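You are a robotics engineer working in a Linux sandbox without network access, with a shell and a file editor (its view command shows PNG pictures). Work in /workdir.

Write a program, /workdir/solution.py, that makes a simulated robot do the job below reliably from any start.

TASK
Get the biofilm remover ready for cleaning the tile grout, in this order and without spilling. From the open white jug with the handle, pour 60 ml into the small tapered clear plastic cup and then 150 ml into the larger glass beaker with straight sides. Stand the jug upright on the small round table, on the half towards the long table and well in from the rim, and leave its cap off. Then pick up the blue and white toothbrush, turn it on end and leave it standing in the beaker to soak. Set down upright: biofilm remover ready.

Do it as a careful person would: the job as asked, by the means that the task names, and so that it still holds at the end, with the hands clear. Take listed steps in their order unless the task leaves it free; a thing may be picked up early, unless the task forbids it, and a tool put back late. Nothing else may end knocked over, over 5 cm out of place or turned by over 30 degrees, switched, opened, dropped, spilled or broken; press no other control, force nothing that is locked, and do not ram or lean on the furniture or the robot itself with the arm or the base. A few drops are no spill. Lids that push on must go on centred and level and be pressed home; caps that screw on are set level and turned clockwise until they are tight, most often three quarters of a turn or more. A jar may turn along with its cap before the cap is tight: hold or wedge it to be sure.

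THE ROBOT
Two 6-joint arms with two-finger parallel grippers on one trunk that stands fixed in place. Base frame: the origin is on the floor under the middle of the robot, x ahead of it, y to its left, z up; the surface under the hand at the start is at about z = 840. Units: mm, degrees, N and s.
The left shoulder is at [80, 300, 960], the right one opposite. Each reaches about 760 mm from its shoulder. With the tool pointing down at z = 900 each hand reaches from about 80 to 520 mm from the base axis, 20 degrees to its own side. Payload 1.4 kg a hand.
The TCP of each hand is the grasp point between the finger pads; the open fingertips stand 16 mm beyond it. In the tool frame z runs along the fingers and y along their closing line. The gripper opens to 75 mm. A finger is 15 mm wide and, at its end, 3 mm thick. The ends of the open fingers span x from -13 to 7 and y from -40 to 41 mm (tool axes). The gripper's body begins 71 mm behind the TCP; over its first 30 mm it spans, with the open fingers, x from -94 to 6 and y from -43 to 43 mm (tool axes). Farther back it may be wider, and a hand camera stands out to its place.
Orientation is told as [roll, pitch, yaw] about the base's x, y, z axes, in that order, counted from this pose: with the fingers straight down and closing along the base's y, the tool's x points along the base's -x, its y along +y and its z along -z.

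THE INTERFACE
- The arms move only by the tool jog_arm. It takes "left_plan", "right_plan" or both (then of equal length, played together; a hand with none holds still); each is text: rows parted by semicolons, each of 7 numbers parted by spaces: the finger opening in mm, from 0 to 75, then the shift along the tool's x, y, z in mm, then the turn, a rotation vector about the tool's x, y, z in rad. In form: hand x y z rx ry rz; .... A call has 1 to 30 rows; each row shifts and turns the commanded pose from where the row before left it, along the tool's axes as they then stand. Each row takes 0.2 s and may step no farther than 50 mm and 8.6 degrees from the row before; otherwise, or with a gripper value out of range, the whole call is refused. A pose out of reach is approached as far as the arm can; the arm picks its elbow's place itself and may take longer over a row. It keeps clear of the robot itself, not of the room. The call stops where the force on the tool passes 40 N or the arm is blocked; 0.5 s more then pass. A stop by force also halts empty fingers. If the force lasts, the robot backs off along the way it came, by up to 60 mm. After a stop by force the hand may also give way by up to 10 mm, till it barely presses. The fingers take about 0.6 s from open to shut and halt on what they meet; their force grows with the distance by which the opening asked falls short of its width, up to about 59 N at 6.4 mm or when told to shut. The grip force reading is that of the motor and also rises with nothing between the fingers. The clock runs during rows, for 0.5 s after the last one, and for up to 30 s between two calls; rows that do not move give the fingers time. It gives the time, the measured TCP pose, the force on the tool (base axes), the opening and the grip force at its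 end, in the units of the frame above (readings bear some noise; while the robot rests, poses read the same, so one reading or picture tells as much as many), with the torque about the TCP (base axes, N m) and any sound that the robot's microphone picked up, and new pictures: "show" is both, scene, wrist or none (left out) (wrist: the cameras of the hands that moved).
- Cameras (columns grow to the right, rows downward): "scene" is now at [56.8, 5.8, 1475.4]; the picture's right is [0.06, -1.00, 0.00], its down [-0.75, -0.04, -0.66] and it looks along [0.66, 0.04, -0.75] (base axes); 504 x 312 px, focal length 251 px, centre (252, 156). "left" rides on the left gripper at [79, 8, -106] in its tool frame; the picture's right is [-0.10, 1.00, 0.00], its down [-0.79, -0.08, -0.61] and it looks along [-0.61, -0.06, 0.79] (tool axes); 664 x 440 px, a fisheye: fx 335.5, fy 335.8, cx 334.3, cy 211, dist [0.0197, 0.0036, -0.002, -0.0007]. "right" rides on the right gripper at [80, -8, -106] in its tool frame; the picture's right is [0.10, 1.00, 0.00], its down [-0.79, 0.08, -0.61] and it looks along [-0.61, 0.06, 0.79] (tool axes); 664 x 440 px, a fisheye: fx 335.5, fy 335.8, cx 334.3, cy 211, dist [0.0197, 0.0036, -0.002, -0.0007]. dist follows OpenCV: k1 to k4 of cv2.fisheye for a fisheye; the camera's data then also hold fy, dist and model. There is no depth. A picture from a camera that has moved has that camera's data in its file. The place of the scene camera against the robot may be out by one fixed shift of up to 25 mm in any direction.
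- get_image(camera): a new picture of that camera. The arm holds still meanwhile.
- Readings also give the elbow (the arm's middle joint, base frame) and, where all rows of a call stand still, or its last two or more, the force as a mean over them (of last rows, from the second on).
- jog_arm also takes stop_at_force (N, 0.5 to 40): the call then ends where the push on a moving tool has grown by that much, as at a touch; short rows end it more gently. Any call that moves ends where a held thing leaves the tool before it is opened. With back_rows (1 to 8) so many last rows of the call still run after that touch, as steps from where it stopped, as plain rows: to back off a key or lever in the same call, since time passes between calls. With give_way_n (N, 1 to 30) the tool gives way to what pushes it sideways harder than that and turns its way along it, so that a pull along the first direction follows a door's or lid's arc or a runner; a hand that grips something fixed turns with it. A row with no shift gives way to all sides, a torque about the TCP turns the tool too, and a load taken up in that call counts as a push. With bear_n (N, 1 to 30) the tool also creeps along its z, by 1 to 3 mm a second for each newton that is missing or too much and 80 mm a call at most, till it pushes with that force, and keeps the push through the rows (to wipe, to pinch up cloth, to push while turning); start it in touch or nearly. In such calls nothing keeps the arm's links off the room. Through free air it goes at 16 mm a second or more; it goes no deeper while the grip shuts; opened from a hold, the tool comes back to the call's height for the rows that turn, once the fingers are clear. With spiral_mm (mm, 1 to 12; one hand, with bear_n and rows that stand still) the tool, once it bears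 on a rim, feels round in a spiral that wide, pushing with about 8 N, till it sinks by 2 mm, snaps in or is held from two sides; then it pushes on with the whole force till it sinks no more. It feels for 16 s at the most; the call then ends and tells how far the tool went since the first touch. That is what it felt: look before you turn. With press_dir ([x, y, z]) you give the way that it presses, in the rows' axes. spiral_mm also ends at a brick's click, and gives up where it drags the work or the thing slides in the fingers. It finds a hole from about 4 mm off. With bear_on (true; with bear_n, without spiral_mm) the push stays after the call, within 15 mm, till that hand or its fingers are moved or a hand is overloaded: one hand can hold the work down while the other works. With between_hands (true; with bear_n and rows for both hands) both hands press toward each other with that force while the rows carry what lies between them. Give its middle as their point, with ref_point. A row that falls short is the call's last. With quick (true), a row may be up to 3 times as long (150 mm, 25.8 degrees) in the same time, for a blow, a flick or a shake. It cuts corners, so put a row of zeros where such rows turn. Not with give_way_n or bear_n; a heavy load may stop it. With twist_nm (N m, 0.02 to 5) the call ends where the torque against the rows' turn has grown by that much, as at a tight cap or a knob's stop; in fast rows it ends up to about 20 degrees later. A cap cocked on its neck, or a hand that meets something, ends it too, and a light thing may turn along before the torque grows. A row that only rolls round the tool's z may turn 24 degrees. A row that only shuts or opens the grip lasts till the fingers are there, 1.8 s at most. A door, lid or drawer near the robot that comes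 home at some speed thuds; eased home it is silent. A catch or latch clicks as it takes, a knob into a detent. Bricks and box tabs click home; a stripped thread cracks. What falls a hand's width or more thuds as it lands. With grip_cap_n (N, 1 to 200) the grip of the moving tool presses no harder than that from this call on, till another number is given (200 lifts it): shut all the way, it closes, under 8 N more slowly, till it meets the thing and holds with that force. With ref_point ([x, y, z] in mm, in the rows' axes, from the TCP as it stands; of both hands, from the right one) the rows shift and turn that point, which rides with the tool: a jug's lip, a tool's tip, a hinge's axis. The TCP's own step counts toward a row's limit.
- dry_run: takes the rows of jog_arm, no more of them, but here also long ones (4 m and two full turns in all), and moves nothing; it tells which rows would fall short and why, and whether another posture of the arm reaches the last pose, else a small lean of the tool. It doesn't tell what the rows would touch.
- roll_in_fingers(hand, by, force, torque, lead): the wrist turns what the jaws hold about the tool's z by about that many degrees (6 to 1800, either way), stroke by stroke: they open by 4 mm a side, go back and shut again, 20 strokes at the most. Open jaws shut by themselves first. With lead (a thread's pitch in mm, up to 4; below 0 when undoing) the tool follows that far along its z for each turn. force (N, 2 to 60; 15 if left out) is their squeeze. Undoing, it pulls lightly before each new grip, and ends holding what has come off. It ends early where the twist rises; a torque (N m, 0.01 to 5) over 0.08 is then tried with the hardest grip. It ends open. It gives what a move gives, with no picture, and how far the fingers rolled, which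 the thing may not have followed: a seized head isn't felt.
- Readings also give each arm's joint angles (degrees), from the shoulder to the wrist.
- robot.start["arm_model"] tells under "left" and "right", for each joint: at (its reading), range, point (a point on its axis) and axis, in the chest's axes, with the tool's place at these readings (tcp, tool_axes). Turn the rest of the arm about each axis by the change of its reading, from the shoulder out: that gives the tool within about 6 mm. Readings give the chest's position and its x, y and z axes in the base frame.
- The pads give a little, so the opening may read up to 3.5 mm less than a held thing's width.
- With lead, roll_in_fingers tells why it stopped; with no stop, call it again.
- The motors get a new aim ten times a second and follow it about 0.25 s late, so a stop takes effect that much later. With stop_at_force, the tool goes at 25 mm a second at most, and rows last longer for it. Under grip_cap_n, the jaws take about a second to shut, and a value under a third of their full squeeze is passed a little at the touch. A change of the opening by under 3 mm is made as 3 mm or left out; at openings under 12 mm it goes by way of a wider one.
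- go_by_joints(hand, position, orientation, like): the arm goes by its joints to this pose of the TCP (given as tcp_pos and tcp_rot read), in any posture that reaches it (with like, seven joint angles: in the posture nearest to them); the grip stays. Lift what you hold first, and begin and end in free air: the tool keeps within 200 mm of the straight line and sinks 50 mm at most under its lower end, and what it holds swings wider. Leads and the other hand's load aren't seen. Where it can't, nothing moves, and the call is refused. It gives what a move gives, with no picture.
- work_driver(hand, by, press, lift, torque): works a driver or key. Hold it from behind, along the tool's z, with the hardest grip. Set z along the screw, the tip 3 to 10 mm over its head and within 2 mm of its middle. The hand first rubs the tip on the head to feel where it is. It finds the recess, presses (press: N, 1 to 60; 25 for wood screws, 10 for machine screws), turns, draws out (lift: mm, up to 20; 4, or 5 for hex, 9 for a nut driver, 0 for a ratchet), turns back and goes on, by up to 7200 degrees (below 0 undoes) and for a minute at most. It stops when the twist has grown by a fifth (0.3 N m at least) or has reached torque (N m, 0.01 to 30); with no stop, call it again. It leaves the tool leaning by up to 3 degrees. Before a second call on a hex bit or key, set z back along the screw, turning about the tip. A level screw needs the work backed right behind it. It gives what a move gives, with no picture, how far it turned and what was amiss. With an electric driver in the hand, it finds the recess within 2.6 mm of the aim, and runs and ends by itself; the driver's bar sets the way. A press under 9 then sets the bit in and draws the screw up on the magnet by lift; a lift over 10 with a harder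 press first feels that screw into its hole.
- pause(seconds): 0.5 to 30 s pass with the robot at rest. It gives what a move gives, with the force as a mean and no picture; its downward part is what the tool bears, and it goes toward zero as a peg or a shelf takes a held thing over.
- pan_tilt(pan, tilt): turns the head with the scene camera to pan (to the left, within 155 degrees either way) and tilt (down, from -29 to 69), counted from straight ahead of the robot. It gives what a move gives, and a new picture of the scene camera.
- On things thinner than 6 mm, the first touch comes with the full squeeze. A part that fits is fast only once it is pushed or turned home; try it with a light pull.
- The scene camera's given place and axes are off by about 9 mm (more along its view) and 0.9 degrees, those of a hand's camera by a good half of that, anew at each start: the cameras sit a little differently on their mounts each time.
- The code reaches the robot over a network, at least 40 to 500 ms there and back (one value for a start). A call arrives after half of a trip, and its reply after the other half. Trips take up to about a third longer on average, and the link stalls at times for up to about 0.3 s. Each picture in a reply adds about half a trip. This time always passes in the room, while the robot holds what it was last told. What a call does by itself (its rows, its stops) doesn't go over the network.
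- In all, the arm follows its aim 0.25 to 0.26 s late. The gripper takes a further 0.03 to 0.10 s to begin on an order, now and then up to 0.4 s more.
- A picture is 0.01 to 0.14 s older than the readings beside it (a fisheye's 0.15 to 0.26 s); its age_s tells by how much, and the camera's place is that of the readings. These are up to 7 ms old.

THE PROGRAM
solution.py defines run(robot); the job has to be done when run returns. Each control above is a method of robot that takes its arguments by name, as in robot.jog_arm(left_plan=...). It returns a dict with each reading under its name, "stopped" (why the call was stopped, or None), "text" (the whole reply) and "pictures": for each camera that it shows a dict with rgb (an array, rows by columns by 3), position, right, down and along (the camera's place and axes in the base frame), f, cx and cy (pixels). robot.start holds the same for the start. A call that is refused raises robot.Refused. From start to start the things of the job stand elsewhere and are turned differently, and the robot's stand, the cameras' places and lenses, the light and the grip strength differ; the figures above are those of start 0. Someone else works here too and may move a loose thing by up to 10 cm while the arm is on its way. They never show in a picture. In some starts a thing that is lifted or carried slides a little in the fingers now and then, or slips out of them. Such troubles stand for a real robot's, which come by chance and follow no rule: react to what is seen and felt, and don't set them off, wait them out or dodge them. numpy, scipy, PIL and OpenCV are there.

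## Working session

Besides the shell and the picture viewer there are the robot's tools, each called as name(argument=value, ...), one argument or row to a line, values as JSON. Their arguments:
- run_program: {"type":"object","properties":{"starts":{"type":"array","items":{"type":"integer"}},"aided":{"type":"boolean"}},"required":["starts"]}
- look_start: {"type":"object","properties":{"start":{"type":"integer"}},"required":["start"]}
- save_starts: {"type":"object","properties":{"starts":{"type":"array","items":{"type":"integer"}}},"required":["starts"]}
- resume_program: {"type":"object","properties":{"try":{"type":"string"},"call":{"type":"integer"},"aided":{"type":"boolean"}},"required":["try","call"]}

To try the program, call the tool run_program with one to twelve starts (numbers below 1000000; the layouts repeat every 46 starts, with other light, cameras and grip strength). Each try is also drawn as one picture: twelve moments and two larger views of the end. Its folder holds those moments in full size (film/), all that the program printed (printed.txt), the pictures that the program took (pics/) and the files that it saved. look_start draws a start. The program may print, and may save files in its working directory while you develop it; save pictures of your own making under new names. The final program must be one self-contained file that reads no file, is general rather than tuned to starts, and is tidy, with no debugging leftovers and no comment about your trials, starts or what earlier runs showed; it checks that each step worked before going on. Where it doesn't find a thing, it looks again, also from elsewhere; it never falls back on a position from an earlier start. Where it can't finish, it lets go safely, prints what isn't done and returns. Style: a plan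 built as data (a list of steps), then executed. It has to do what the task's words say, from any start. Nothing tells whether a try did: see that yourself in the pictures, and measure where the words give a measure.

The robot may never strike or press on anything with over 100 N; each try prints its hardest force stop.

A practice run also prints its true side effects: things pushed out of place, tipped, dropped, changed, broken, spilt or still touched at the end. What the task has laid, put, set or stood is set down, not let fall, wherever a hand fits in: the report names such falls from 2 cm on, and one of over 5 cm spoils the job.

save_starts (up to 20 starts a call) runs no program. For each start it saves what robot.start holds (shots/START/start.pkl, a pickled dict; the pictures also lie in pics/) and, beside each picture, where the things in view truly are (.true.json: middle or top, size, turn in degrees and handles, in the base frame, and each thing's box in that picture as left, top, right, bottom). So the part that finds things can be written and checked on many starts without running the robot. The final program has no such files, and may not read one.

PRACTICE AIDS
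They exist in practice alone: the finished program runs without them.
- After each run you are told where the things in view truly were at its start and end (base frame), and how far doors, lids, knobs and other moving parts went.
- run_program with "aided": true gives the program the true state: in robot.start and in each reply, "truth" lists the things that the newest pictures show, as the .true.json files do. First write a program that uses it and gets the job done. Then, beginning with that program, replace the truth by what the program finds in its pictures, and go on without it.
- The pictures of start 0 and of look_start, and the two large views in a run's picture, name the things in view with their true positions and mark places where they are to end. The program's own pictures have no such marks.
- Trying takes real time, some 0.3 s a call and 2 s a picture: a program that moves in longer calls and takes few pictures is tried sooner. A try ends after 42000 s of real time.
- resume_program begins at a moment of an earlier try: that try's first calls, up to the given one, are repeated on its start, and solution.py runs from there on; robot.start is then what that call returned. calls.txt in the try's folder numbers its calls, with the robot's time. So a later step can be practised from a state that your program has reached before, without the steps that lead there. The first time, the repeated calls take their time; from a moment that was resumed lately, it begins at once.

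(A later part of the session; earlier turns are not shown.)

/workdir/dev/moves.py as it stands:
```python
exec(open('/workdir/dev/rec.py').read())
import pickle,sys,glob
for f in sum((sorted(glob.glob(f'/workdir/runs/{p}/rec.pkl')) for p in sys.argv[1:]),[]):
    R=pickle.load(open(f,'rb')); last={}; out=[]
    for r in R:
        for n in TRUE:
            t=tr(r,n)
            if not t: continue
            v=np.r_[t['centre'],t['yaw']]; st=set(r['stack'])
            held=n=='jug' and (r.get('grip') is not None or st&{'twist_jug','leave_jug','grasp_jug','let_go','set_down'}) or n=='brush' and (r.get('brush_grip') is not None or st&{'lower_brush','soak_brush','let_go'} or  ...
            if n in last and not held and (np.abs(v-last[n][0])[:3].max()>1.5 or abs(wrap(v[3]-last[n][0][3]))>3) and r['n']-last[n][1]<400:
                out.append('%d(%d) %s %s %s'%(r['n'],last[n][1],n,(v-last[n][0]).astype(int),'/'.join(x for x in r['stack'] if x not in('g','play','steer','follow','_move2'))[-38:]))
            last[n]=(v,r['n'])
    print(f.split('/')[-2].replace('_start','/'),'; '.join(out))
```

```bash
cd /workdir; for s in 80 50 73 85 58 70; do echo "== $s"; grep -n "##" runs/031_start$s/log.txt | grep -v "LIP\|WATCH\|PLAN" | sed -E 's/ @[0-9]+//; s/ +/ /g' | cut -c1-90 | tr '\n' ';' ; echo; done; python3 dev/moves.py '031*' | cut -c1-700
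```

```text
== 80
1:## survey ();29:## take_jug ();81:## pour ('cup', 60.0);183:## pour ('beaker', 150.0);276:## DROPPED;309:## stand_jug ();337:## DROPPED;454:## take_brush ();476:## soak_brush ();486:## TROUBLE the left arm does not get where it should;592:## TROUBLE the toothbrush does not stand in the beaker;645:## TROUBLE the brush was not found;649:## END;
== 50
1:## survey ();30:## take_jug ();64:## pour ('cup', 60.0);173:## pour ('beaker', 150.0);272:## stand_jug ();318:## take_brush ();373:## soak_brush ();385: . misses cup ## MISSED cpu 0.0;404:## TROUBLE the cup was not found again;486: . misses cup ## MISSED cpu 0.0;496:## TROUBLE the left arm does not get where it should;580: . misses cup ## MISSED cpu 0.0;590:## TROUBLE the left arm does not get where it should;598:## END;
== 73
1:## survey ();32:## take_jug ();111:## pour ('cup', 60.0);199:## pour ('beaker', 150.0);209: . misses beaker ## MISSED cpu 0.0;335:## stand_jug ();370:## take_brush ();415:## soak_brush ();431:## DROPPED;498:## DROPPED;563:## DROPPED;668:## park ();672:## END;
== 85
1:## survey ();31:## take_jug ();85:## pour ('cup', 60.0);117:## DROPPED;320:## pour ('beaker', 150.0);414:## stand_jug ();447:## take_brush ();493:## soak_brush ();548:## park ();552:## END;
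== 58
1:## survey ();31:## take_jug ();65:## pour ('cup', 60.0);161:## pour ('beaker', 150.0);260:## stand_jug ();305:## take_brush ();367:## soak_brush ();381:## DROPPED;453: . misses cup ## MISSED cpu 0.0;523:## park ();527:## END;
== 70
1:## survey ();30:## take_jug ();89:## pour ('cup', 60.0);174:## pour ('beaker', 150.0);269:## stand_jug ();309:## take_brush ();357:## soak_brush ();414:## park ();418:## END;
031/50 
031/55 
031/58 113(112) brush [  7 -31   0   5] take_brush/grasp_brush/travel
031/64 
031/70 
031/73 52(51) beaker [ 10 -57   0   0] watch/travel
031/79 68(67) beaker [ 53 -36   0   0] watch/travel
031/80 104(103) beaker [0 6 0 6] move/<genexpr>/turn_joints/jump; 104(103) brush [-3 -8  0  2] move/<genexpr>/turn_joints/jump; 129(128) beaker [-2  2  0  0] move/<genexpr>/turn_joints/jump; 129(128) brush [-3 -1  0 -1] move/<genexpr>/turn_joints/jump; 160(159) beaker [-5  8  1 -6] move/<genexpr>/turn_joints/jump; 161(160) beaker [ 1 -2 -1  0] take_jug/carry/see_load/picture; 169(168) cup [2 1 0 1] move/<genexpr>/turn_joints/jump; 170(169) cup [5 2 0 0] move/<genexpr>/turn_joints/jump; 171(170) cup [5 3 0 0] move/<genexpr>/turn_joints/jump; 175(174) cup [26 51  0 18] stand_jug/set_down/leave_jug/grip; 236(235) beaker [ -6341    109 -60933   -224] _att2/attempt/soak_brush/grip
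031/82 
031/85 
031/86 
031/91 
```

```bash
cd /workdir; ls; wc -l src/*.py
```

```text
__pycache__
bak
dev
pics
runs
shots
solution.py
src
start0
   163 src/a_kin.py
   108 src/b_geo.py
   222 src/c_vis.py
   410 src/d_things.py
   122 src/d_x_gauge.py
   430 src/e_plan.py
   163 src/f_arm.py
   666 src/g_job.py
  2284 total
```

```bash
cd /workdir; cat src/g_job.py
```

```text
# ---------------------------------------------------------------- the job

class Dose:
    """A pour that is timed by the gauge. Pictures tell no time, so the robot's clock is reckoned on between moves."""
    ALLOWANCE = 1.03  # The stream weakens before the jug is tipped back, so the aim is a little high.

    def __init__(self, job, pour, gauge, amount):
        self.job, self.pour, self.gauge, self.amount, self.before = job, pour, gauge, amount, job.poured[pour.name]
        self.trip = self.epoch = 0.0
        job.right.wait(0.5)
        self.set_clock()
        gauge.zero([job.left.picture(0.0) for _ in range(3)], self.before, 1.25 * amount + 20)
        job.right.wait(0.5)
        self.trip = max(0.04, (job.right.time - 0.5 - self.now()) / 5.5)
        self.set_clock()
        self.flow = Flow(pour.onset + job.late - self.before / pour.ml_a_degree, pour.ml_a_degree, self.before,
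                         self.now(), job.stance(pour.side).tilt)

    def set_clock(self):
        self.epoch = self.job.right.time + self.trip / 2 - time.process_time()

    def now(self):
        return self.epoch + time.process_time()

    def sleep(self, seconds):
        time.sleep(max(seconds, 0.0))
        self.epoch += max(seconds, 0.0)

    def onset(self):
        return self.flow.likely(self.flow.onset) + self.before / self.pour.ml_a_degree

    def tip(self, tilt):
        """Tips the jug. A lip that stays high tells that the hand rests on something, so the pour goes on higher up."""
        goal = self.pour.at(tilt)
        self.job.bring(goal)
        self.set_clock()
        stance = self.job.stance(self.pour.side)
        self.flow.tipped(self.job.right.time, stance.tilt)
        if stance.lip[2] > goal.lip[2] + 14:
            self.pour.lip = self.pour.lip + 10 * UP

    def read(self, after):
        self.sleep(after)
        asked, view = self.now(), self.job.left.picture(0.0)
        self.epoch += 1.5 * self.trip
        self.flow.weigh(asked + self.trip / 2 - view.age, self.gauge.volumes, self.gauge.read(view))
        self.job.poured[self.pour.name] = self.flow.likely(self.flow.poured)

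    def run(self):
        """Tips the jug until it runs well, watches the level rise and tips it back in time."""
        flow, trip, amount, looks = self.flow, self.trip, self.ALLOWANCE * self.amount, 2
        for _ in range(50):
            poured, stream = flow.forecast(self.now() + trip / 2 + 0.35)
            short, wait = amount - poured, max(0.0, 0.3 - 1.5 * trip if looks else 0.45 - trip)
            if short < max(stream * (wait + 1.5 * trip + 0.2), 0.02 * amount):
                self.sleep(min(short / max(stream, 1.0), 2.0))
                break
            wanted = np.clip(short / (1.6 + 2 * trip), 6.0, 6.0 + amount / 7.5)
            tilt = min(flow.tilt_for(wanted, self.now() + 1.0), flow.tilt + 4, self.pour.onset + 16)
            if looks > (stream > 5) and tilt > flow.tilt + 0.9 and short > stream * (1.6 + 3 * trip):
                self.tip(tilt)
                looks = 0
            else:
                self.read(wait)
                looks += 1
        self.tip(flow.tilt - 10)
        for after in (0.8, 0.3, 0.3):
            self.read(after)


class Job:
    """The steps of the job, and what is known of the table and the things on it."""

    def __init__(self, robot):
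        self.robot = robot
        self.left, self.right = Arm(robot, 'left'), Arm(robot, 'right')
        self.table, self.places = None, {}
        self.load, self.last_seen, self.side, self.brush_grip = None, None, 90.0, None
        self.poured, self.late = {'cup': 0.0, 'beaker': 0.0}, 0.0

    # ------------------------------------------------------------ moving about and looking

    def posts(self, *without):
        posts = [post for name, pose in self.places.items() if name not in without for post in posts_of(name, pose)]
        if self.table is not None:
            posts += [(*place(self.table, [LONG_TABLE_EDGE + 230, y, 0])[:2], 160, 175) for y in range(500, 1200, 100)]
        return posts

    def travel(self, arm, goal):
        busy = (self.right if arm is self.left else self.left).cloud()
        if arm is self.left and self.load:
            busy = np.vstack([busy, place(self.load.pose, JUG_CLOUD)])
        goal = within_reach(arm.hand, arm.as_read(goal), 4.0)
        for _ in range(3):
            if not arm.steer(plan_travel(arm, goal, self.posts(), busy)):
                raise Trouble('the %s arm met something on its way' % arm.hand)
            if all(gap(arm.read, goal) < [40, 10]):
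                return
            arm.jump(within_reach(arm.hand, arm.read, 10.0))
        raise Trouble('the %s arm does not get where it should' % arm.hand)

    def look(self, arm):
        """A view from a hand, set right by the planks and the known things, whose places it brings up to date."""
        arm.correct(blend(arm.pose, shifted(arm.read, arm.offset * [1, 1, 0]), 0.5))
        view = arm.picture()
        flat, value = register(view, self.table, self.places)
        arm.learn(view)
        if flat and value > 0.6:
            for name in [name for name in self.places if name != 'pail' and in_sight(view, name, self.places) > 0.6]:
                pose, value = nudge(view, THINGS[name], self.places[name], 6.0)
                if value > THINGS[name].sure and np.linalg.norm(pose[0] - self.places[name][0]) < 18:
                    self.places[name] = blend(self.places[name], pose, 0.6)
        if arm is self.right:
            self.shift_map(-arm.offset * [1, 1, 0], view)
        return view

    def shift_map(self, by, view):
        """Keeps the places in the terms of the right arm, which does the work."""
        self.table, view.pose = shifted(self.table, by), shifted(view.pose, by)
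        self.places = {name: shifted(pose, by) for name, pose in self.places.items()}
        for arm in (self.left, self.right):
            arm.offset = arm.offset + by

    def look_at(self, arm, target, azimuth, distance, slope):
        arm.opening = WIDE_OPEN
        self.travel(arm, plan_look(arm, target, azimuth, distance, slope, self.posts()))
        return self.look(arm)

    def find(self, name, views, radius=None):
        """Searches pictures for a thing, all over the small table or so far round its last place."""
        thing, old = THINGS[name], self.places.get(name)
        spots = place(self.table, block(*[(-half, half) for half in OVAL + 20], (0, 0), thing.step)[::2])
        taken = [(x, y, 0.85 * r + 0.7 * thing.posts[0][1], 1) for x, y, r, high in self.posts(name) if high > 30]
        spots = spots[(inside(self.table, spots) > -20) & ~within(spots + UP / 2, taken)]
        headings = [0] if thing.round else np.arange(0, 360, 12)
        if radius:
            spots = np.vstack([spots[np.linalg.norm(spots - old[0], axis=1) < radius], old[0]])
            headings = [0] if thing.round else heading_of(old) + np.arange(-48, 49, 12)
        pose = search(views, thing, spots, headings, thing.step)[0]
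        value = max(likeness(view, thing, pose[0][None], pose[1][None], 1.0, True)[0] for view in views)
        if radius:
            near, near_value = nudge(views[-1], thing, old, 5.0)
            if near_value > max(thing.sure, value * (0.8 if isinstance(thing, Vessel) else 1.0)):
                pose, value = near, near_value
        if value > thing.sure:
            self.places[name] = pose
        return value > thing.sure

    def see(self, name, azimuth, distance, slope):
        """Finds a thing again with the right hand's camera; from other sides, then from afar, if need be."""
        target = self.places[name][0] + THINGS[name].posts[0][2] / 2.5 * UP
        for aside, farther, radius in ((0, 0, 125), (-30, 70, 160), (25, 70, None)):
            if self.find(name, [self.look_at(self.right, target, azimuth + aside, distance + farther, slope)], radius):
                return
        self.survey()

    def survey(self):
        """Finds the small table and the things on it."""
        for arm in (self.left, self.right):
            arm.opening = WIDE_OPEN
            if self.table is None:
                arm.follow([shifted(arm.pose, [-50, 0, 130])])
            self.travel(arm, PARK[arm.hand])
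        for pan, tilt in ((-12, 42), (-24, 47), (2, 36)):
            scene = View(self.robot.pan_tilt(pan=pan, tilt=tilt)['pictures']['scene'])
            table, value = find_table(scene)
            if value > 0.7:
                break
        else:
            raise Trouble('the small table was not found')
        self.table, self.places, views = table, {}, []
        for name in ('pail', 'jug', 'brush', 'cap'):
            self.find(name, [scene])
        for arm, x, y, azimuth in SURVEY:
            arm = getattr(self, arm)
            views.append(self.look_at(arm, place(self.table, [x, y, 40]), azimuth, 370, 36))
            if len(views) > 1:
                self.travel(arm, PARK[arm.hand])
                scene.pose = match_level(scene, self.places)[0]
                missing = [name for name in THINGS if name not in self.places and not self.find(name, views + [scene])]
                if set(missing) <= {'cap'}:
                    return
        raise Trouble('the %s was not found' % missing[0])

    def close_look(self, point):
        """Sets the right arm's pose right against a point of the jug before it; False if the jug is not there."""
        arm, known = self.right, self.places['jug']
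        seen, value = locate([arm.picture()], THINGS['jug'], known, np.array(point), 12.0, (2.0, 2.0, 1.5))
        miss = place(seen, point) - place(known, point)
        if value < 0.4 or np.linalg.norm(miss) > 45 or abs(miss @ arm.pose[1][:, 1]) > 24:
            return False
        arm.correct(compose(compose(known, invert(seen)), arm.pose))
        return True

    # ------------------------------------------------------------ the jug

    def choose_grips(self):
        """The grips on the jug from which both vessels are poured into well, and all of them; the best first."""
        costs = []
        for grip in BODY_GRIPS:
            plans = [plan_pours(Site(self.places, grip), name, self.places[name][0]) for name in ('cup', 'beaker')]
            costs.append(sum(weight * (plan[0][0] if plan else 1000) for weight, plan in zip((1, 0.5), plans))
                         - 1.2 * grip[0][0] + 0.3 * grip[0][2])
        ranked = [BODY_GRIPS[k] for k in np.argsort(costs)]
        return ranked[:sum(cost < min(costs) + 8 for cost in costs)], ranked

    def see_jug(self):
        jug = self.places['jug']
        self.see('jug', radial(jug[0]) + np.clip(wrap(heading_of(jug) - radial(jug[0])), -30, 30), 310, 29)

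    def twist_jug(self, grip, way):
        """Takes the standing jug by its neck and turns it on the table."""
        arm, pose = self.right, compose(self.places['jug'], grip)
        arm.opening = NECK_OPENING
        self.travel(arm, backed(pose, 50))
        arm.settle(backed(pose, 50))
        if not self.close_look(NECK):
            return
        arm.shift([pose])
        arm.settle(pose)
        arm.grip(0, grip_cap_n=200)
        if 25 < arm.width < 42:
            held = compose(invert(self.places['jug']), arm.pose)
            arm.follow([shifted(compose(jug, held), -3 * UP) for jug in way[1:]], 12)
            self.places['jug'] = flat_on_table(compose(arm.pose, invert(held)))
            arm.follow([arm.pose])
        arm.grip(NECK_OPENING + 6)
        arm.follow([backed(arm.pose, 50)], 15)

    def grasp_jug(self, grip):
        arm, (far, near, goal) = self.right, approach(self.places['jug'], grip)
        self.travel(arm, far)
        for pose in (far, near):
            arm.shift([pose])
            arm.settle(pose)
            if not self.close_look([-63.5, 0, 115]):
                return False
        arm.settle(near, 1.5)
        arm.shift([goal])
        arm.grip(0, grip_cap_n=200)
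        self.load = Load(arm, grip)
        if not (56 < arm.width < 66 and self.see_load() and self.load.grip[0][0] > grip[0][0] - 9):
            self.leave_jug()
        return self.load is not None

    def see_load(self, view=None):
        """Looks how the jug sits in the hand; False if it cannot be told or has slid too far."""
        load, view, jug = self.load, view or self.right.picture(0.2, fingers=False), THINGS['jug']
        seen, value = locate([view], jug, load.pose, load.grip[0], (7, 3, 8), (1.5, 4, 0.5))
        if value < 0.85 * load.clear:
            wider = locate([view], jug, load.pose, load.grip[0], (14, 4, 20), (2, 10, 0.5))
            seen, value = max((seen, value), wider, key=lambda one: one[1])
        if value < 0.45:
            return False
        load.grip, load.clear = compose(invert(seen), self.right.pose), value
        return load.grip[0][0] > -36 and load.grip[0][2] < 152

    def leave_jug(self):
        arm = self.right
        arm.grip(WIDE_OPEN)
        back = -unit(arm.pose[1][:, 2] * [1, 1, 0])
        start, self.load = shifted(arm.pose, arm.command[0] - arm.read[0]), None
        arm.follow([shifted(start, 80 * back + 4 * UP), shifted(start, 105 * back + 30 * UP)], 15)

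    def take_jug(self):
        if self.load:
            return
        grips = None
        for _ in range(9):
            self.see_jug()
            good, ranked = grips = grips or self.choose_grips()
            jug, posts = self.places['jug'], self.posts('jug')
            handy = [grip for grip in good if can_take(jug, grip, posts)]
            stroke = None if handy else plan_twist(jug, good[0], posts, self.table)
            handy += [grip for grip in ranked if can_take(jug, grip, posts, 3.0)]
            if stroke:
                self.twist_jug(*stroke)
            elif not handy:
                raise Trouble('the jug is out of reach')
            elif self.grasp_jug(handy[0]):
                self.carry([upright(shifted(self.places.pop('jug'), 38 * UP), 90)])
                return
        raise Trouble('the jug could not be picked up')

    def carry(self, way, wary=True):
        for stance in way:
            self.bring(stance)
            if not self.see_load() and wary:
                raise Trouble('the jug does not sit well in the hand')

    def bring(self, stance):
        self.last_seen = self.load.pose
        if not self.load.move(stance.pose()):
            raise Trouble('the jug met something on its way')

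    def stance(self, side):
        """The held jug's stance, taken as tipping to a side."""
        lip, rot = place(self.load.pose, lip_on_jug(side)), self.load.pose[1]
        axis = rot @ towards(side + 90)
        return Stance(lip, wrap(bearing(axis) - 90 - side), side, math.degrees(math.acos(min(1.0, rot[2, 2]))))

    def straighten(self, stance):
        """Draws the tilted jug back from a vessel and brings it upright."""
        site, ahead, goals = Site(self.places, self.load.grip), radial(stance.lip), [beside(stance)]
        for back in (130, 180, 80, 230):
< truncated lines 308-362 >
..._to(site, pour.poised())) for _, pour in plan_pours(site, name, known[name][0])[:20])
            pour, way = next((plan for plan in plans if plan[1]), (None, None))
            if pour is None:
                raise Trouble('there is no way to pour into the ' + name)
            view = self.watch(name, np.vstack([np.vstack([place(stance.pose(), JUG_CLOUD),
                                                          arm_cloud('right', compose(stance.pose(), site.grip))])
                                               for stance in pour.stances() + way]))
            if max(np.linalg.norm(self.places[one][0] - known[one][0]) for one in ('cup', 'beaker')) < 12:
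                site, spot = Site(self.places, self.load.grip), pour.spot + self.places[name][0] - known[name][0]
                return Pour(site, name, spot, pour.heading, pour.side), way, Gauge(view, THINGS[name], self.places[name])
        raise Trouble('the %s does not stay in its place' % name)

    def aim_lip(self, pour, gauge, way):
        """Brings the jug's lip over a vessel in stages, each set right by sight; False if the vessel has left its place."""
        self.carry(way[:-1])
        last = pour.at(pour.onset + self.late - 10)
        for stance, doubt in ((way[-1], 12.0), (pour.poised(), 6.0), (last, 5.0)):
            for times in (1.0, 1.5):
                self.bring(stance)
                own, watch = self.right.picture(0.2, fingers=False), self.left.picture(0.0)
                if not self.see_load(own):
                    raise Trouble('the jug does not sit well in the hand')
                if gauge.is_gone(watch):
                    return False
                if self.sight_lip(pour, own, watch, times * doubt) or stance is last:
                    break
            else:
                raise Trouble('the jug is not seen over the ' + pour.name)
        return True

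    def sight_lip(self, pour, own, watch, doubt):
        """Corrects the jug's pose by where both hands' cameras see it against the vessel; False if neither does."""
        arm, vessel, known, sightings = self.right, THINGS[pour.name], self.places[pour.name], []
        jug, lip, middle = self.load.pose, lip_on_jug(pour.side), 0.7 * vessel.height * UP
        for spread, lean, along in ((doubt, 2.0, 10.0), (2 * doubt, 3.5, 30.0)):
            seen, value = locate([watch], THINGS['jug'], jug, lip, spread, lean)
            if value > 0.38:
                sightings.append((place(seen, lip) - place(jug, lip), place(jug, lip) - watch.pose[0], 2.0, along))
                break
        rot = blend(jug, seen, 0.6 * (value > 0.38))[1]
        own.cover('right', arm.width)
        own.blind(own.project(place(jug, JUG_BODY)))
        seen, value = locate([own], vessel, known, middle, doubt, 1.0)
        if value > 0.25 and Glimpse(own, vessel, seen).share > 0.3:
            sightings.append((place(known, middle) - place(seen, middle), place(known, middle) - own.pose[0], 3.5, 20.0))
        arm.correct(compose((place(jug, lip) + fuse(sightings, doubt) - rot @ lip, rot), self.load.grip))
        return bool(sightings)

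    def dose(self, pour, gauge, amount):
        """Pours into a vessel, and tops up if that leaves it short."""
        dose = Dose(self, pour, gauge, amount)
        for _ in range(3):
            dose.run()
            if self.poured[pour.name] > 0.93 * amount:
                break
        self.late = 0.7 * (dose.onset() - pour.onset)

    def pour(self, name, amount):
        for _ in range(3):
            if self.poured[name] > 0.85 * amount:
                return
            self.take_jug()
            pour, way, gauge = self.prepare(name)
            self.side = pour.side
            if self.aim_lip(pour, gauge, way):
                self.dose(pour, gauge, amount)
            self.carry([pour.poised()], False)
            self.straighten(pour.poised())
        if self.poured[name] < 0.85 * amount:
            raise Trouble('too little has run into the ' + name)

    def stand_jug(self):
        for _ in range(3):
            self.take_jug()
            self.travel(self.left, PARK['left'])
            load, site = self.load, Site(self.places, self.load.grip)
            spots = zip(range(12), plan_stand(load.grip, self.posts(), self.table, self.places['brush']))
            plans = ((jug, site.carry(self.stance(90), upright(jug, 90))) for _, jug in spots)
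            jug, way = next((plan for plan in plans if plan[1]), (None, None))
            if jug is None:
                raise Trouble('there is no place to stand the jug')
            self.carry(way, False)
            self.set_down(jug)
            self.see_jug()
            foot = self.places['jug'][0]
            if place(invert(self.table), foot)[0] > -45 and inside(self.table, foot) > 75:
                return
        raise Trouble('the jug does not stand where it should')

    def set_down(self, jug):
        load = self.load
        for high, borne in ((30, 1.0), (12, 1.0), (-8, 1.0), (-3, 0.5), (0, 0.0)):
            self.last_seen = load.pose
            load.move(shifted(jug, high * UP), borne)
        self.right.jump(self.right.read)
        self.places['jug'] = flat_on_table(load.pose)
        self.leave_jug()

    # ------------------------------------------------------------ the toothbrush

    def aim_at_brush(self, point, most):
        """Sets the toothbrush's place right by a look from just above a point of it; False if that is off by too much.

        The camera looks along the toothbrush, so the picture tells little about how far away it is.
        """
        known, view = place(self.places['brush'], point), self.right.picture()
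        if not self.find('brush', [view], 40):
            return False
        seen = self.places['brush']
        miss = fuse([(place(seen, point) - known, known - view.pose[0], 2.0, 22.0)], 12.0)
        self.places['brush'] = on_table(known + miss - seen[1] @ point), seen[1]
        return np.linalg.norm(miss) < most

    def grasp_brush(self, grip, most):
        arm = self.right
        arm.opening = BRUSH_OPENING
        above = shifted(compose(self.places['brush'], grip), 45 * UP)
        self.travel(arm, above)
        arm.settle(above)
        if not self.aim_at_brush(grip[0] * [1, 0, 0], most):
            return False
        pose = compose(self.places['brush'], grip)
        arm.shift([shifted(pose, 12 * UP)])
        arm.settle(shifted(pose, 12 * UP))
        arm.shift([shifted(pose, -14 * UP)], 6)
        arm.grip(0, grip_cap_n=25)
        held = compose(invert(self.places['brush']), arm.pose)
        self.brush_grip = (np.array([held[0][0], grip[0][1], grip[0][2]]), grip[1])
        away = 12 * unit((pose[0] - self.places['beaker'][0]) * [1, 1, 0])
        arm.follow([shifted(pose, 10 * UP + away / 2), shifted(pose, BRUSH_HOVER * UP + away)], 12)
        if 7 < arm.width < 22:
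            del self.places['brush']
            return True
        self.brush_grip = None
        arm.grip(BRUSH_OPENING)
        return False

    def carry_brush(self, goal):
        if not self.right.follow(plan_brush_way(self.right.pose, goal, self.brush_grip, self.posts(), self.left.cloud(), self.table)):
            raise Trouble('the toothbrush met something on its way')

    def lay_brush(self):
        """Lays the toothbrush where it can be taken with an upending grip."""
        spot = plan_relay(compose(self.right.pose, invert(self.brush_grip)), self.brush_grip, self.posts(), self.table)
        self.carry_brush(shifted(compose(spot, self.brush_grip), BRUSH_HOVER * UP))
        self.lower_brush()

    def lower_brush(self):
        """Sets the toothbrush down under where it is."""
        arm, brush = self.right, compose(self.right.pose, invert(self.brush_grip))
        pose = shifted(arm.pose, (TABLE + 5 - place(brush, BRUSH_CLOUD)[:, 2].min()) * UP)
        arm.follow([shifted(pose, -8 * UP)], 8)
        self.places['brush'], self.brush_grip = flat_on_table(brush), None
        arm.grip(BRUSH_OPENING)
        arm.follow([shifted(pose, 50 * UP)], 12)

    def take_brush(self):
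        if self.brush_grip is not None:
            return
        for most in range(24, 60, 6):
            self.see('brush', radial(self.places['brush'][0]), 260, 48)
            brush, posts = self.places['brush'], self.posts('brush')
            if (grip := first_grip(brush, UPENDING_GRIPS, posts, 8)) is not None:
                if self.grasp_brush(grip, most):
                    return
            elif (grip := first_grip(brush, MOVING_GRIPS, posts, 10)) is not None:
                if self.grasp_brush(grip, most):
                    self.lay_brush()
            elif first_grip(brush, UPENDING_GRIPS + MOVING_GRIPS, self.posts('brush', 'jug'), 10) is not None:
                self.stand_jug()
            else:
                raise Trouble('the toothbrush is out of reach')
        raise Trouble('the toothbrush could not be picked up')

    def sight_brush(self, views):
        """Corrects the right arm's pose by where pictures from two sides show the held toothbrush."""
        if not 7 < self.right.width < 22:
            raise Dropped()
        brush = compose(self.right.pose, invert(self.brush_grip))
        seen, value = locate(views, HeldBrush(), brush, np.zeros(3), 13.0, 3.0)
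        if value > HeldBrush.sure:
            self.right.correct(compose(seen, self.brush_grip))

    def poise_brush(self):
        """Holds the toothbrush head down over the beaker; returns the azimuth along which the hand points."""
        for _ in range(3):
            beaker = self.places['beaker'][0]
            azimuth = plan_dip(beaker, self.brush_grip, self.posts())
            pose = compose(dipped(beaker, azimuth, 128), self.brush_grip)
            busy = np.vstack([arm_cloud('right', shifted(pose, -low * UP - back * towards(azimuth)))
                              for low in (0, 125) for back in (0, 95)])
            sides = azimuth + 143, azimuth + 78
            self.watch('beaker', busy, sides[0], 300)
            if np.linalg.norm(self.places['beaker'][0] - beaker) < 15:
                self.carry_brush(shifted(pose, 12 * UP))
                self.right.follow([pose], 15)
                self.right.settle(pose)
                views = [self.watch('beaker', busy, side, 300) for side in sides]
            if np.linalg.norm(self.places['beaker'][0] - beaker) < 15:
                self.sight_brush(views)
                return azimuth
        raise Trouble('the beaker does not stay in its place')

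    def brush_stands(self):
        """Whether the left hand's camera sees the toothbrush's blue grip over the beaker."""
        view, beaker = self.left.picture(), self.places['beaker'][0]
        poses = [head_down(beaker - out * towards(azimuth) + 3 * UP, azimuth, lean)
                 for azimuth in range(0, 360, 6) for out, lean in ((28, 32), (14, 25), (0, 18))]
        grips = np.array([place(pose, along_brush(-66, -20, 4)) for pose in poses])
        return lookup(blur(view.field('blue'), 2.5), view.project(grips)).mean(1).max() > 0.25

    def soak_brush(self):
        self.take_brush()
        arm, grip, azimuth = self.right, self.brush_grip, self.poise_brush()
        high, low, lowest, leaning = (compose(dipped(self.places['beaker'][0], azimuth, *dip), grip)
                                      for dip in ((114, 0), (50, 0), (12, 2), (1, 8)))
        for pose in (high, low):
            arm.shift([pose])
            arm.settle(pose)
        arm.shift([lowest, leaning], 8)
        self.brush_grip = None
        arm.grip(BRUSH_OPENING + 12)
        arm.shift([shifted(leaning, up * UP - back * towards(azimuth)) for back, up in ((10, 14), (95, 20))])
        if not self.brush_stands():
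            raise Trouble('the toothbrush does not stand in the beaker')

    # ------------------------------------------------------------ the end, and setbacks

    def park(self):
        for arm in (self.right, self.left):
            self.travel(arm, PARK[arm.hand])

    def let_go(self):
        """Takes the hand away from what has slipped out of it."""
        arm = self.right
        arm.wait(1.0)
        arm.command = arm.read
        if self.load:
            self.places['jug'] = (on_table(place(self.last_seen, JUG_MASS_CENTRE)), rz(heading_of(self.last_seen)))
            arm.grip(WIDE_OPEN)
            arm.follow([shifted(arm.pose, 20 * UP - 100 * unit(arm.pose[1][:, 2] * [1, 1, 0]))], 15)
        self.load, self.brush_grip = None, None

    def put_down(self):
        """Sets down whatever the right hand holds: in a free place, or else where it is."""
        try:
            if self.load:
                if self.stance(self.side).tilt > 15:
                    self.straighten(self.stance(self.side))
                self.stand_jug()
            elif self.brush_grip is not None:
                self.lay_brush()
        except Dropped:
            self.let_go()
        except Trouble:
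            if self.load:
                self.set_down(beside(self.stance(self.side)).pose())
            elif self.brush_grip is not None:
                self.lower_brush()

    def attempt(self, step, arguments):
        """Does a step; after a slip or other trouble it frees the hand, looks over the table and tries again."""
        troubles = 0
        for retry in range(6):
            try:
                if retry:
                    self.survey()
                return step(self, *arguments)
            except Dropped:
                self.let_go()
            except Trouble:
                troubles += 1
                self.put_down()
                if troubles > 2:
                    raise
        raise Trouble('things keep slipping from the hand')


# Views of the small table: the hand, the point of the table that it looks at and the azimuth it looks along.
SURVEY = [('left', 60, 110, -60), ('left', 60, 110, -25), ('right', 0, 0, 25), ('left', 0, 0, -45), ('right', 0, 0, 55)]

PLAN = [
    ('look over the table', Job.survey, ()),
    ('pick up the jug', Job.take_jug, ()),
    ('pour 60 ml into the cup', Job.pour, ('cup', 60.0)),
    ('pour 150 ml into the beaker', Job.pour, ('beaker', 150.0)),
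    ('stand the jug on the small table', Job.stand_jug, ()),
    ('pick up the toothbrush', Job.take_brush, ()),
    ('stand the toothbrush in the beaker', Job.soak_brush, ()),
    ('take the hands clear', Job.park, ()),
]


def run(robot):
    job = Job(robot)
    for index, (words, step, arguments) in enumerate(PLAN):
        try:
            job.attempt(step, arguments)
        except (Trouble, Dropped, robot.Refused) as trouble:
            print('Stopped: %s. Not done: %s.' % (trouble, '; '.join(words for words, _, _ in PLAN[index:])))
            with contextlib.suppress(Trouble, Dropped, robot.Refused):
                job.put_down()
                job.park()
            return
    print('Biofilm remover ready: about %(cup).0f ml in the cup, %(beaker).0f ml in the beaker.' % job.poured)
```

```bash
cd /workdir; sed -n 304,366p src/g_job.py; cat src/f_arm.py
```

```text
    def straighten(self, stance):
        """Draws the tilted jug back from a vessel and brings it upright."""
        site, ahead, goals = Site(self.places, self.load.grip), radial(stance.lip), [beside(stance)]
        for back in (130, 180, 80, 230):
            for swing in (0, -12, 12):
                lip = ARM_BASE['right'] + rz(swing) @ (stance.lip - back * towards(ahead) - ARM_BASE['right'])
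                goals.append(Stance(lip, 0.5 * (stance.heading + ahead), stance.side, 0.0))
        for goal in goals:
            way = site.carry(stance, goal)
            if way:
                return self.carry(way, False)
        raise Trouble('there is no way back from the pour')

    def way_to(self, site, stance):
        """Stances that take the jug to a tilted one, upright for as long as there is room."""
        start = self.stance(stance.side)
        legs = [site.carry(start, beside(stance)), site.carry(beside(stance), stance)]
        if all(legs):
            return legs[0][:-1] + [max(legs[0][-1], legs[1][0], key=lambda s: s.lip[2])] + legs[1][1:]
        return site.carry(start, stance)

    def misses(self, view, name, least):
        """Whether a picture that should show a vessel in its place does not."""
        glimpse = Glimpse(view, THINGS[name], self.places[name])
        return (glimpse.share > 0.4 and in_sight(view, name, self.places) > 0.6
                and nudge(view, glimpse, self.places[name], 5.0)[1] < least)

    def find_vessels(self, names):
        """Looks from higher up, and from two sides, for vessels that have left their places."""
        target = self.places[names[0]][0] + 30 * UP
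        views = [self.look_at(self.left, target, azimuth, 340, 38) for azimuth in (-25, -55)]
        for name in names:
            if not (self.find(name, views, 125) or self.find(name, views)):
                raise Trouble('the %s was not found again' % name)

    def watch(self, name, busy, side=None, nearest=200):
        """A view into a vessel from the left hand, which keeps clear of the busy points and is set right by it."""
        arm, vessel, other = self.left, THINGS[name], 'cup' if name == 'beaker' else 'beaker'
        for least, other_least in ((0.25, 0.13), (0.22, -1.0), (0.18, -1.0), (0.18, -1.0)):
            post = posts_of(name, self.places[name])[0]
            self.travel(arm, plan_watch(arm, post, busy, self.posts(), side, nearest))
            arm.wait(0.6)
            view = self.look(arm)
            known = self.places[name]
            missed = [one for one, bar in ((name, least), (other, other_least)) if self.misses(view, one, bar)]
            if missed:
                self.find_vessels(missed)
            elif Glimpse(view, vessel, known).share > 0.9 and lookup(view.open, view.project(known[0])) > 0.5:
                seen = locate([view], vessel, known, vessel.height / 2 * UP, 3.0, 0.5)[0]
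                view.pose = compose(compose(known, invert(seen)), view.pose)
                arm.correct(compose(view.pose, invert(arm.mount)))
                return view
        raise Trouble('the left hand does not get to see into the ' + name)

    def prepare(self, name):
        """Plans a pour and the way to it, and sets the left hand to watch it."""
        for _ in range(3):
            site, known = Site(self.places, self.load.grip), dict(self.places)
            plans = ((pour, self.way_to(site, pour.poised())) for _, pour in plan_pours(site, name, known[name][0])[:20])
            pour, way = next((plan for plan in plans if plan[1]), (None, None))
            if pour is None:
                raise Trouble('there is no way to pour into the ' + name)
            view = self.watch(name, np.vstack([np.vstack([place(stance.pose(), JUG_CLOUD),


# ---------------------------------------------------------------- the arms

class Dropped(Exception):
    """What the hand held has left it."""


class Arm:
    """One arm. `read` is the tool's pose as the motors tell it, `pose` the same corrected by the cameras."""

    def __init__(self, robot, hand):
        self.robot, self.hand = robot, hand
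        self.note(robot.start)
        self.command, self.opening = self.read, WIDE_OPEN
        self.offset, self.twist = np.zeros(3), np.eye(3)
        self.mount = compose(invert(self.read), View(robot.start['pictures'][hand]).pose)

    def note(self, reply):
        self.read = np.array(reply[self.hand + '_tcp_pos'], float), from_angles(*reply[self.hand + '_tcp_rot'])
        self.width, self.squeeze = reply[self.hand + '_width'], reply[self.hand + '_finger_force']
        self.time = reply['time_s']
        return reply

    @property
    def pose(self):
        return self.as_true(self.read)

    def as_true(self, pose):
        return pose[0] + self.offset, pose[1] @ self.twist

    def as_read(self, pose):
        return pose[0] - self.offset, pose[1] @ self.twist.T

    def cloud(self):
        return arm_cloud(self.hand, self.pose)

    def picture(self, rest=0.4, fingers=True):
        """A view from the hand once it has rested, blind where its own gripper is, or only the gripper's body."""
        time.sleep(rest)
        view = View(self.robot.get_image(camera=self.hand)['pictures'][self.hand])
        view.cover(self.hand, self.width if fingers else 160)
        self.read = compose(view.pose, invert(self.mount))
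        view.pose, view.pivot = compose(self.pose, self.mount), self.pose[0]
        return view

    def correct(self, pose):
        self.offset, self.twist = pose[0] - self.read[0], self.read[1].T @ pose[1]

    def learn(self, view):
        """Takes over what a corrected picture tells about the tool's true pose."""
        self.correct(compose(view.pose, invert(self.mount)))
        self.offset[2] *= 0.6

    def play(self, commands, **options):
        """Sends commanded poses as rows; False if the arm was stopped on the way.

        Rows count from the last command, so where the arm falls short, it is told anew where it is.
        """
        for first in range(0, len(commands), 30):
            rows = []
            for pose in commands[first:first + 30]:
                shift, rot = compose(invert(self.command), pose)
                rows.append('%.1f %.3f %.3f %.3f %.5f %.5f %.5f' % (self.opening, *shift, *np.radians(turn_of(rot))))
                self.command = pose
            reply = self.note(self.robot.jog_arm(**{self.hand + '_plan': ';'.join(rows)}, **options))
            if reply['stopped']:
                self.command = self.read
                if 'held thing left' in reply['stopped']:
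                    raise Dropped()
                return False
            if any('out of reach' in key for key in reply):
                self.command = self.read
                return self.jump(within_reach(self.hand, self.read, 3.0))
        return True

    def steer(self, goals, step=36.0):
        """Commands poses in the motors' terms, by straight steps; False if the arm was stopped."""
        commands, last = [], self.command
        for goal in (within_reach(self.hand, goal, 1.0) for goal in goals):
            count = int(max(gap(last, goal) / [1.3 * step, 8])) + 1
            commands += [blend(last, goal, (k + 1) / count) for k in range(count)]
            last = goal
        return self.play(commands)

    def follow(self, poses, step=36.0):
        return self.steer(map(self.as_read, poses), step)

    def settle(self, pose, within=2.5):
        """Makes up for the way in which the soft joints leave the tool off a pose."""
        for _ in range(2):
            goal = self.as_read(pose)
            miss, askew = goal[0] - self.read[0], turn_of(goal[1] @ self.read[1].T)
            if np.linalg.norm(miss) < within or np.linalg.norm(miss) > 30 or np.linalg.norm(askew) > 7:
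                return
            self.steer([(self.command[0] + 0.9 * miss, turn(0.7 * askew) @ self.command[1])])

    def shift(self, poses, step=12.0):
        """Like follow, but keeps the allowance that the command has over the tool's present pose."""
        extra = self.command[0] - self.read[0]
        return self.follow([shifted(pose, extra) for pose in poses], step)

    def grip(self, opening, **options):
        self.opening = opening
        self.play([self.command] * 3, **options)

    def jump(self, command, splits=3):
        """Goes by the joints, which a heavy load does not hinder; in halves where the whole way is refused."""
        try:
            reply = self.note(self.robot.go_by_joints(hand=self.hand, position=command[0].tolist(),
                                                      orientation=angles_of(command[1])))
        except self.robot.Refused:
            if not splits:
                return False
            halfway = chain(self.hand, (joints(self.hand, self.command)[0] + joints(self.hand, command)[0]) / 2)[0]
            return self.jump(halfway, splits - 1) and self.jump(command, splits - 1)
        self.command = self.read if reply['stopped'] else command
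        return not reply['stopped']

    def wait(self, seconds):
        self.note(self.robot.pause(seconds=float(np.clip(seconds, 0.5, 30))))


class Load:
    """The jug in the right hand. The joints sag under it and stick, and are commanded so as to allow for both."""
    STICKING, MOST_TRAIL = np.array([0.25, 0.7, 0.35, 0.6, 0.3, 0.3]), np.array([1.2, 2.0, 1.5, 3.5, 2.5, 3.5])

    def __init__(self, arm, grip):
        self.arm, self.grip, self.weight, self.borne, self.clear = arm, grip, 9.0, 0.0, 0.7
        self.trail = np.array([self.STICKING, -self.STICKING])

    @property
    def pose(self):
        return compose(self.arm.pose, invert(self.grip))

    def sag(self, q):
        return self.weight * give('right', q, place(invert(self.grip), JUG_MASS_CENTRE))

    def check(self):
        if self.arm.width < 45 or self.arm.squeeze < 10:
            raise Dropped()

    def move(self, jug, borne=1.0):
        """Brings the jug to a pose, with the arm bearing a share of its weight; in short legs, as long ones make it swing."""
        start, goal = (joints('right', pose)[0] for pose in (self.arm.read, self.arm.as_read(compose(jug, self.grip))))
        legs = int(np.abs(goal - start)[1:4].max() / 20) + 1
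        return all(self.turn_joints(q, borne) for q in np.linspace(start, goal, legs + 1)[1:])

    def turn_joints(self, goal, borne):
        now, last = (joints('right', pose)[0] for pose in (self.arm.read, self.arm.command))
        rising, moving = (goal > now).astype(int), np.abs(goal - now) > 0.2
        each = np.arange(6)
        slack = np.where(moving, self.trail[rising, each], now - last - self.borne * self.sag(now))
        command = np.clip(goal - borne * self.sag(goal) - slack * (borne == 1), JOINT_LOW, JOINT_HIGH)
        arrived = self.arm.jump(chain('right', command)[0])
        self.check()
        self.borne, then = borne, joints('right', self.arm.read)[0]
        if arrived and borne == 1:
            change = np.where(moving, then - command - self.sag(then) - slack, 0.0)
            self.trail += 0.45 * change
            self.trail[rising, each] += 0.25 * change
            self.trail = np.clip(self.trail, -self.MOST_TRAIL, self.MOST_TRAIL)
        return arrived
```

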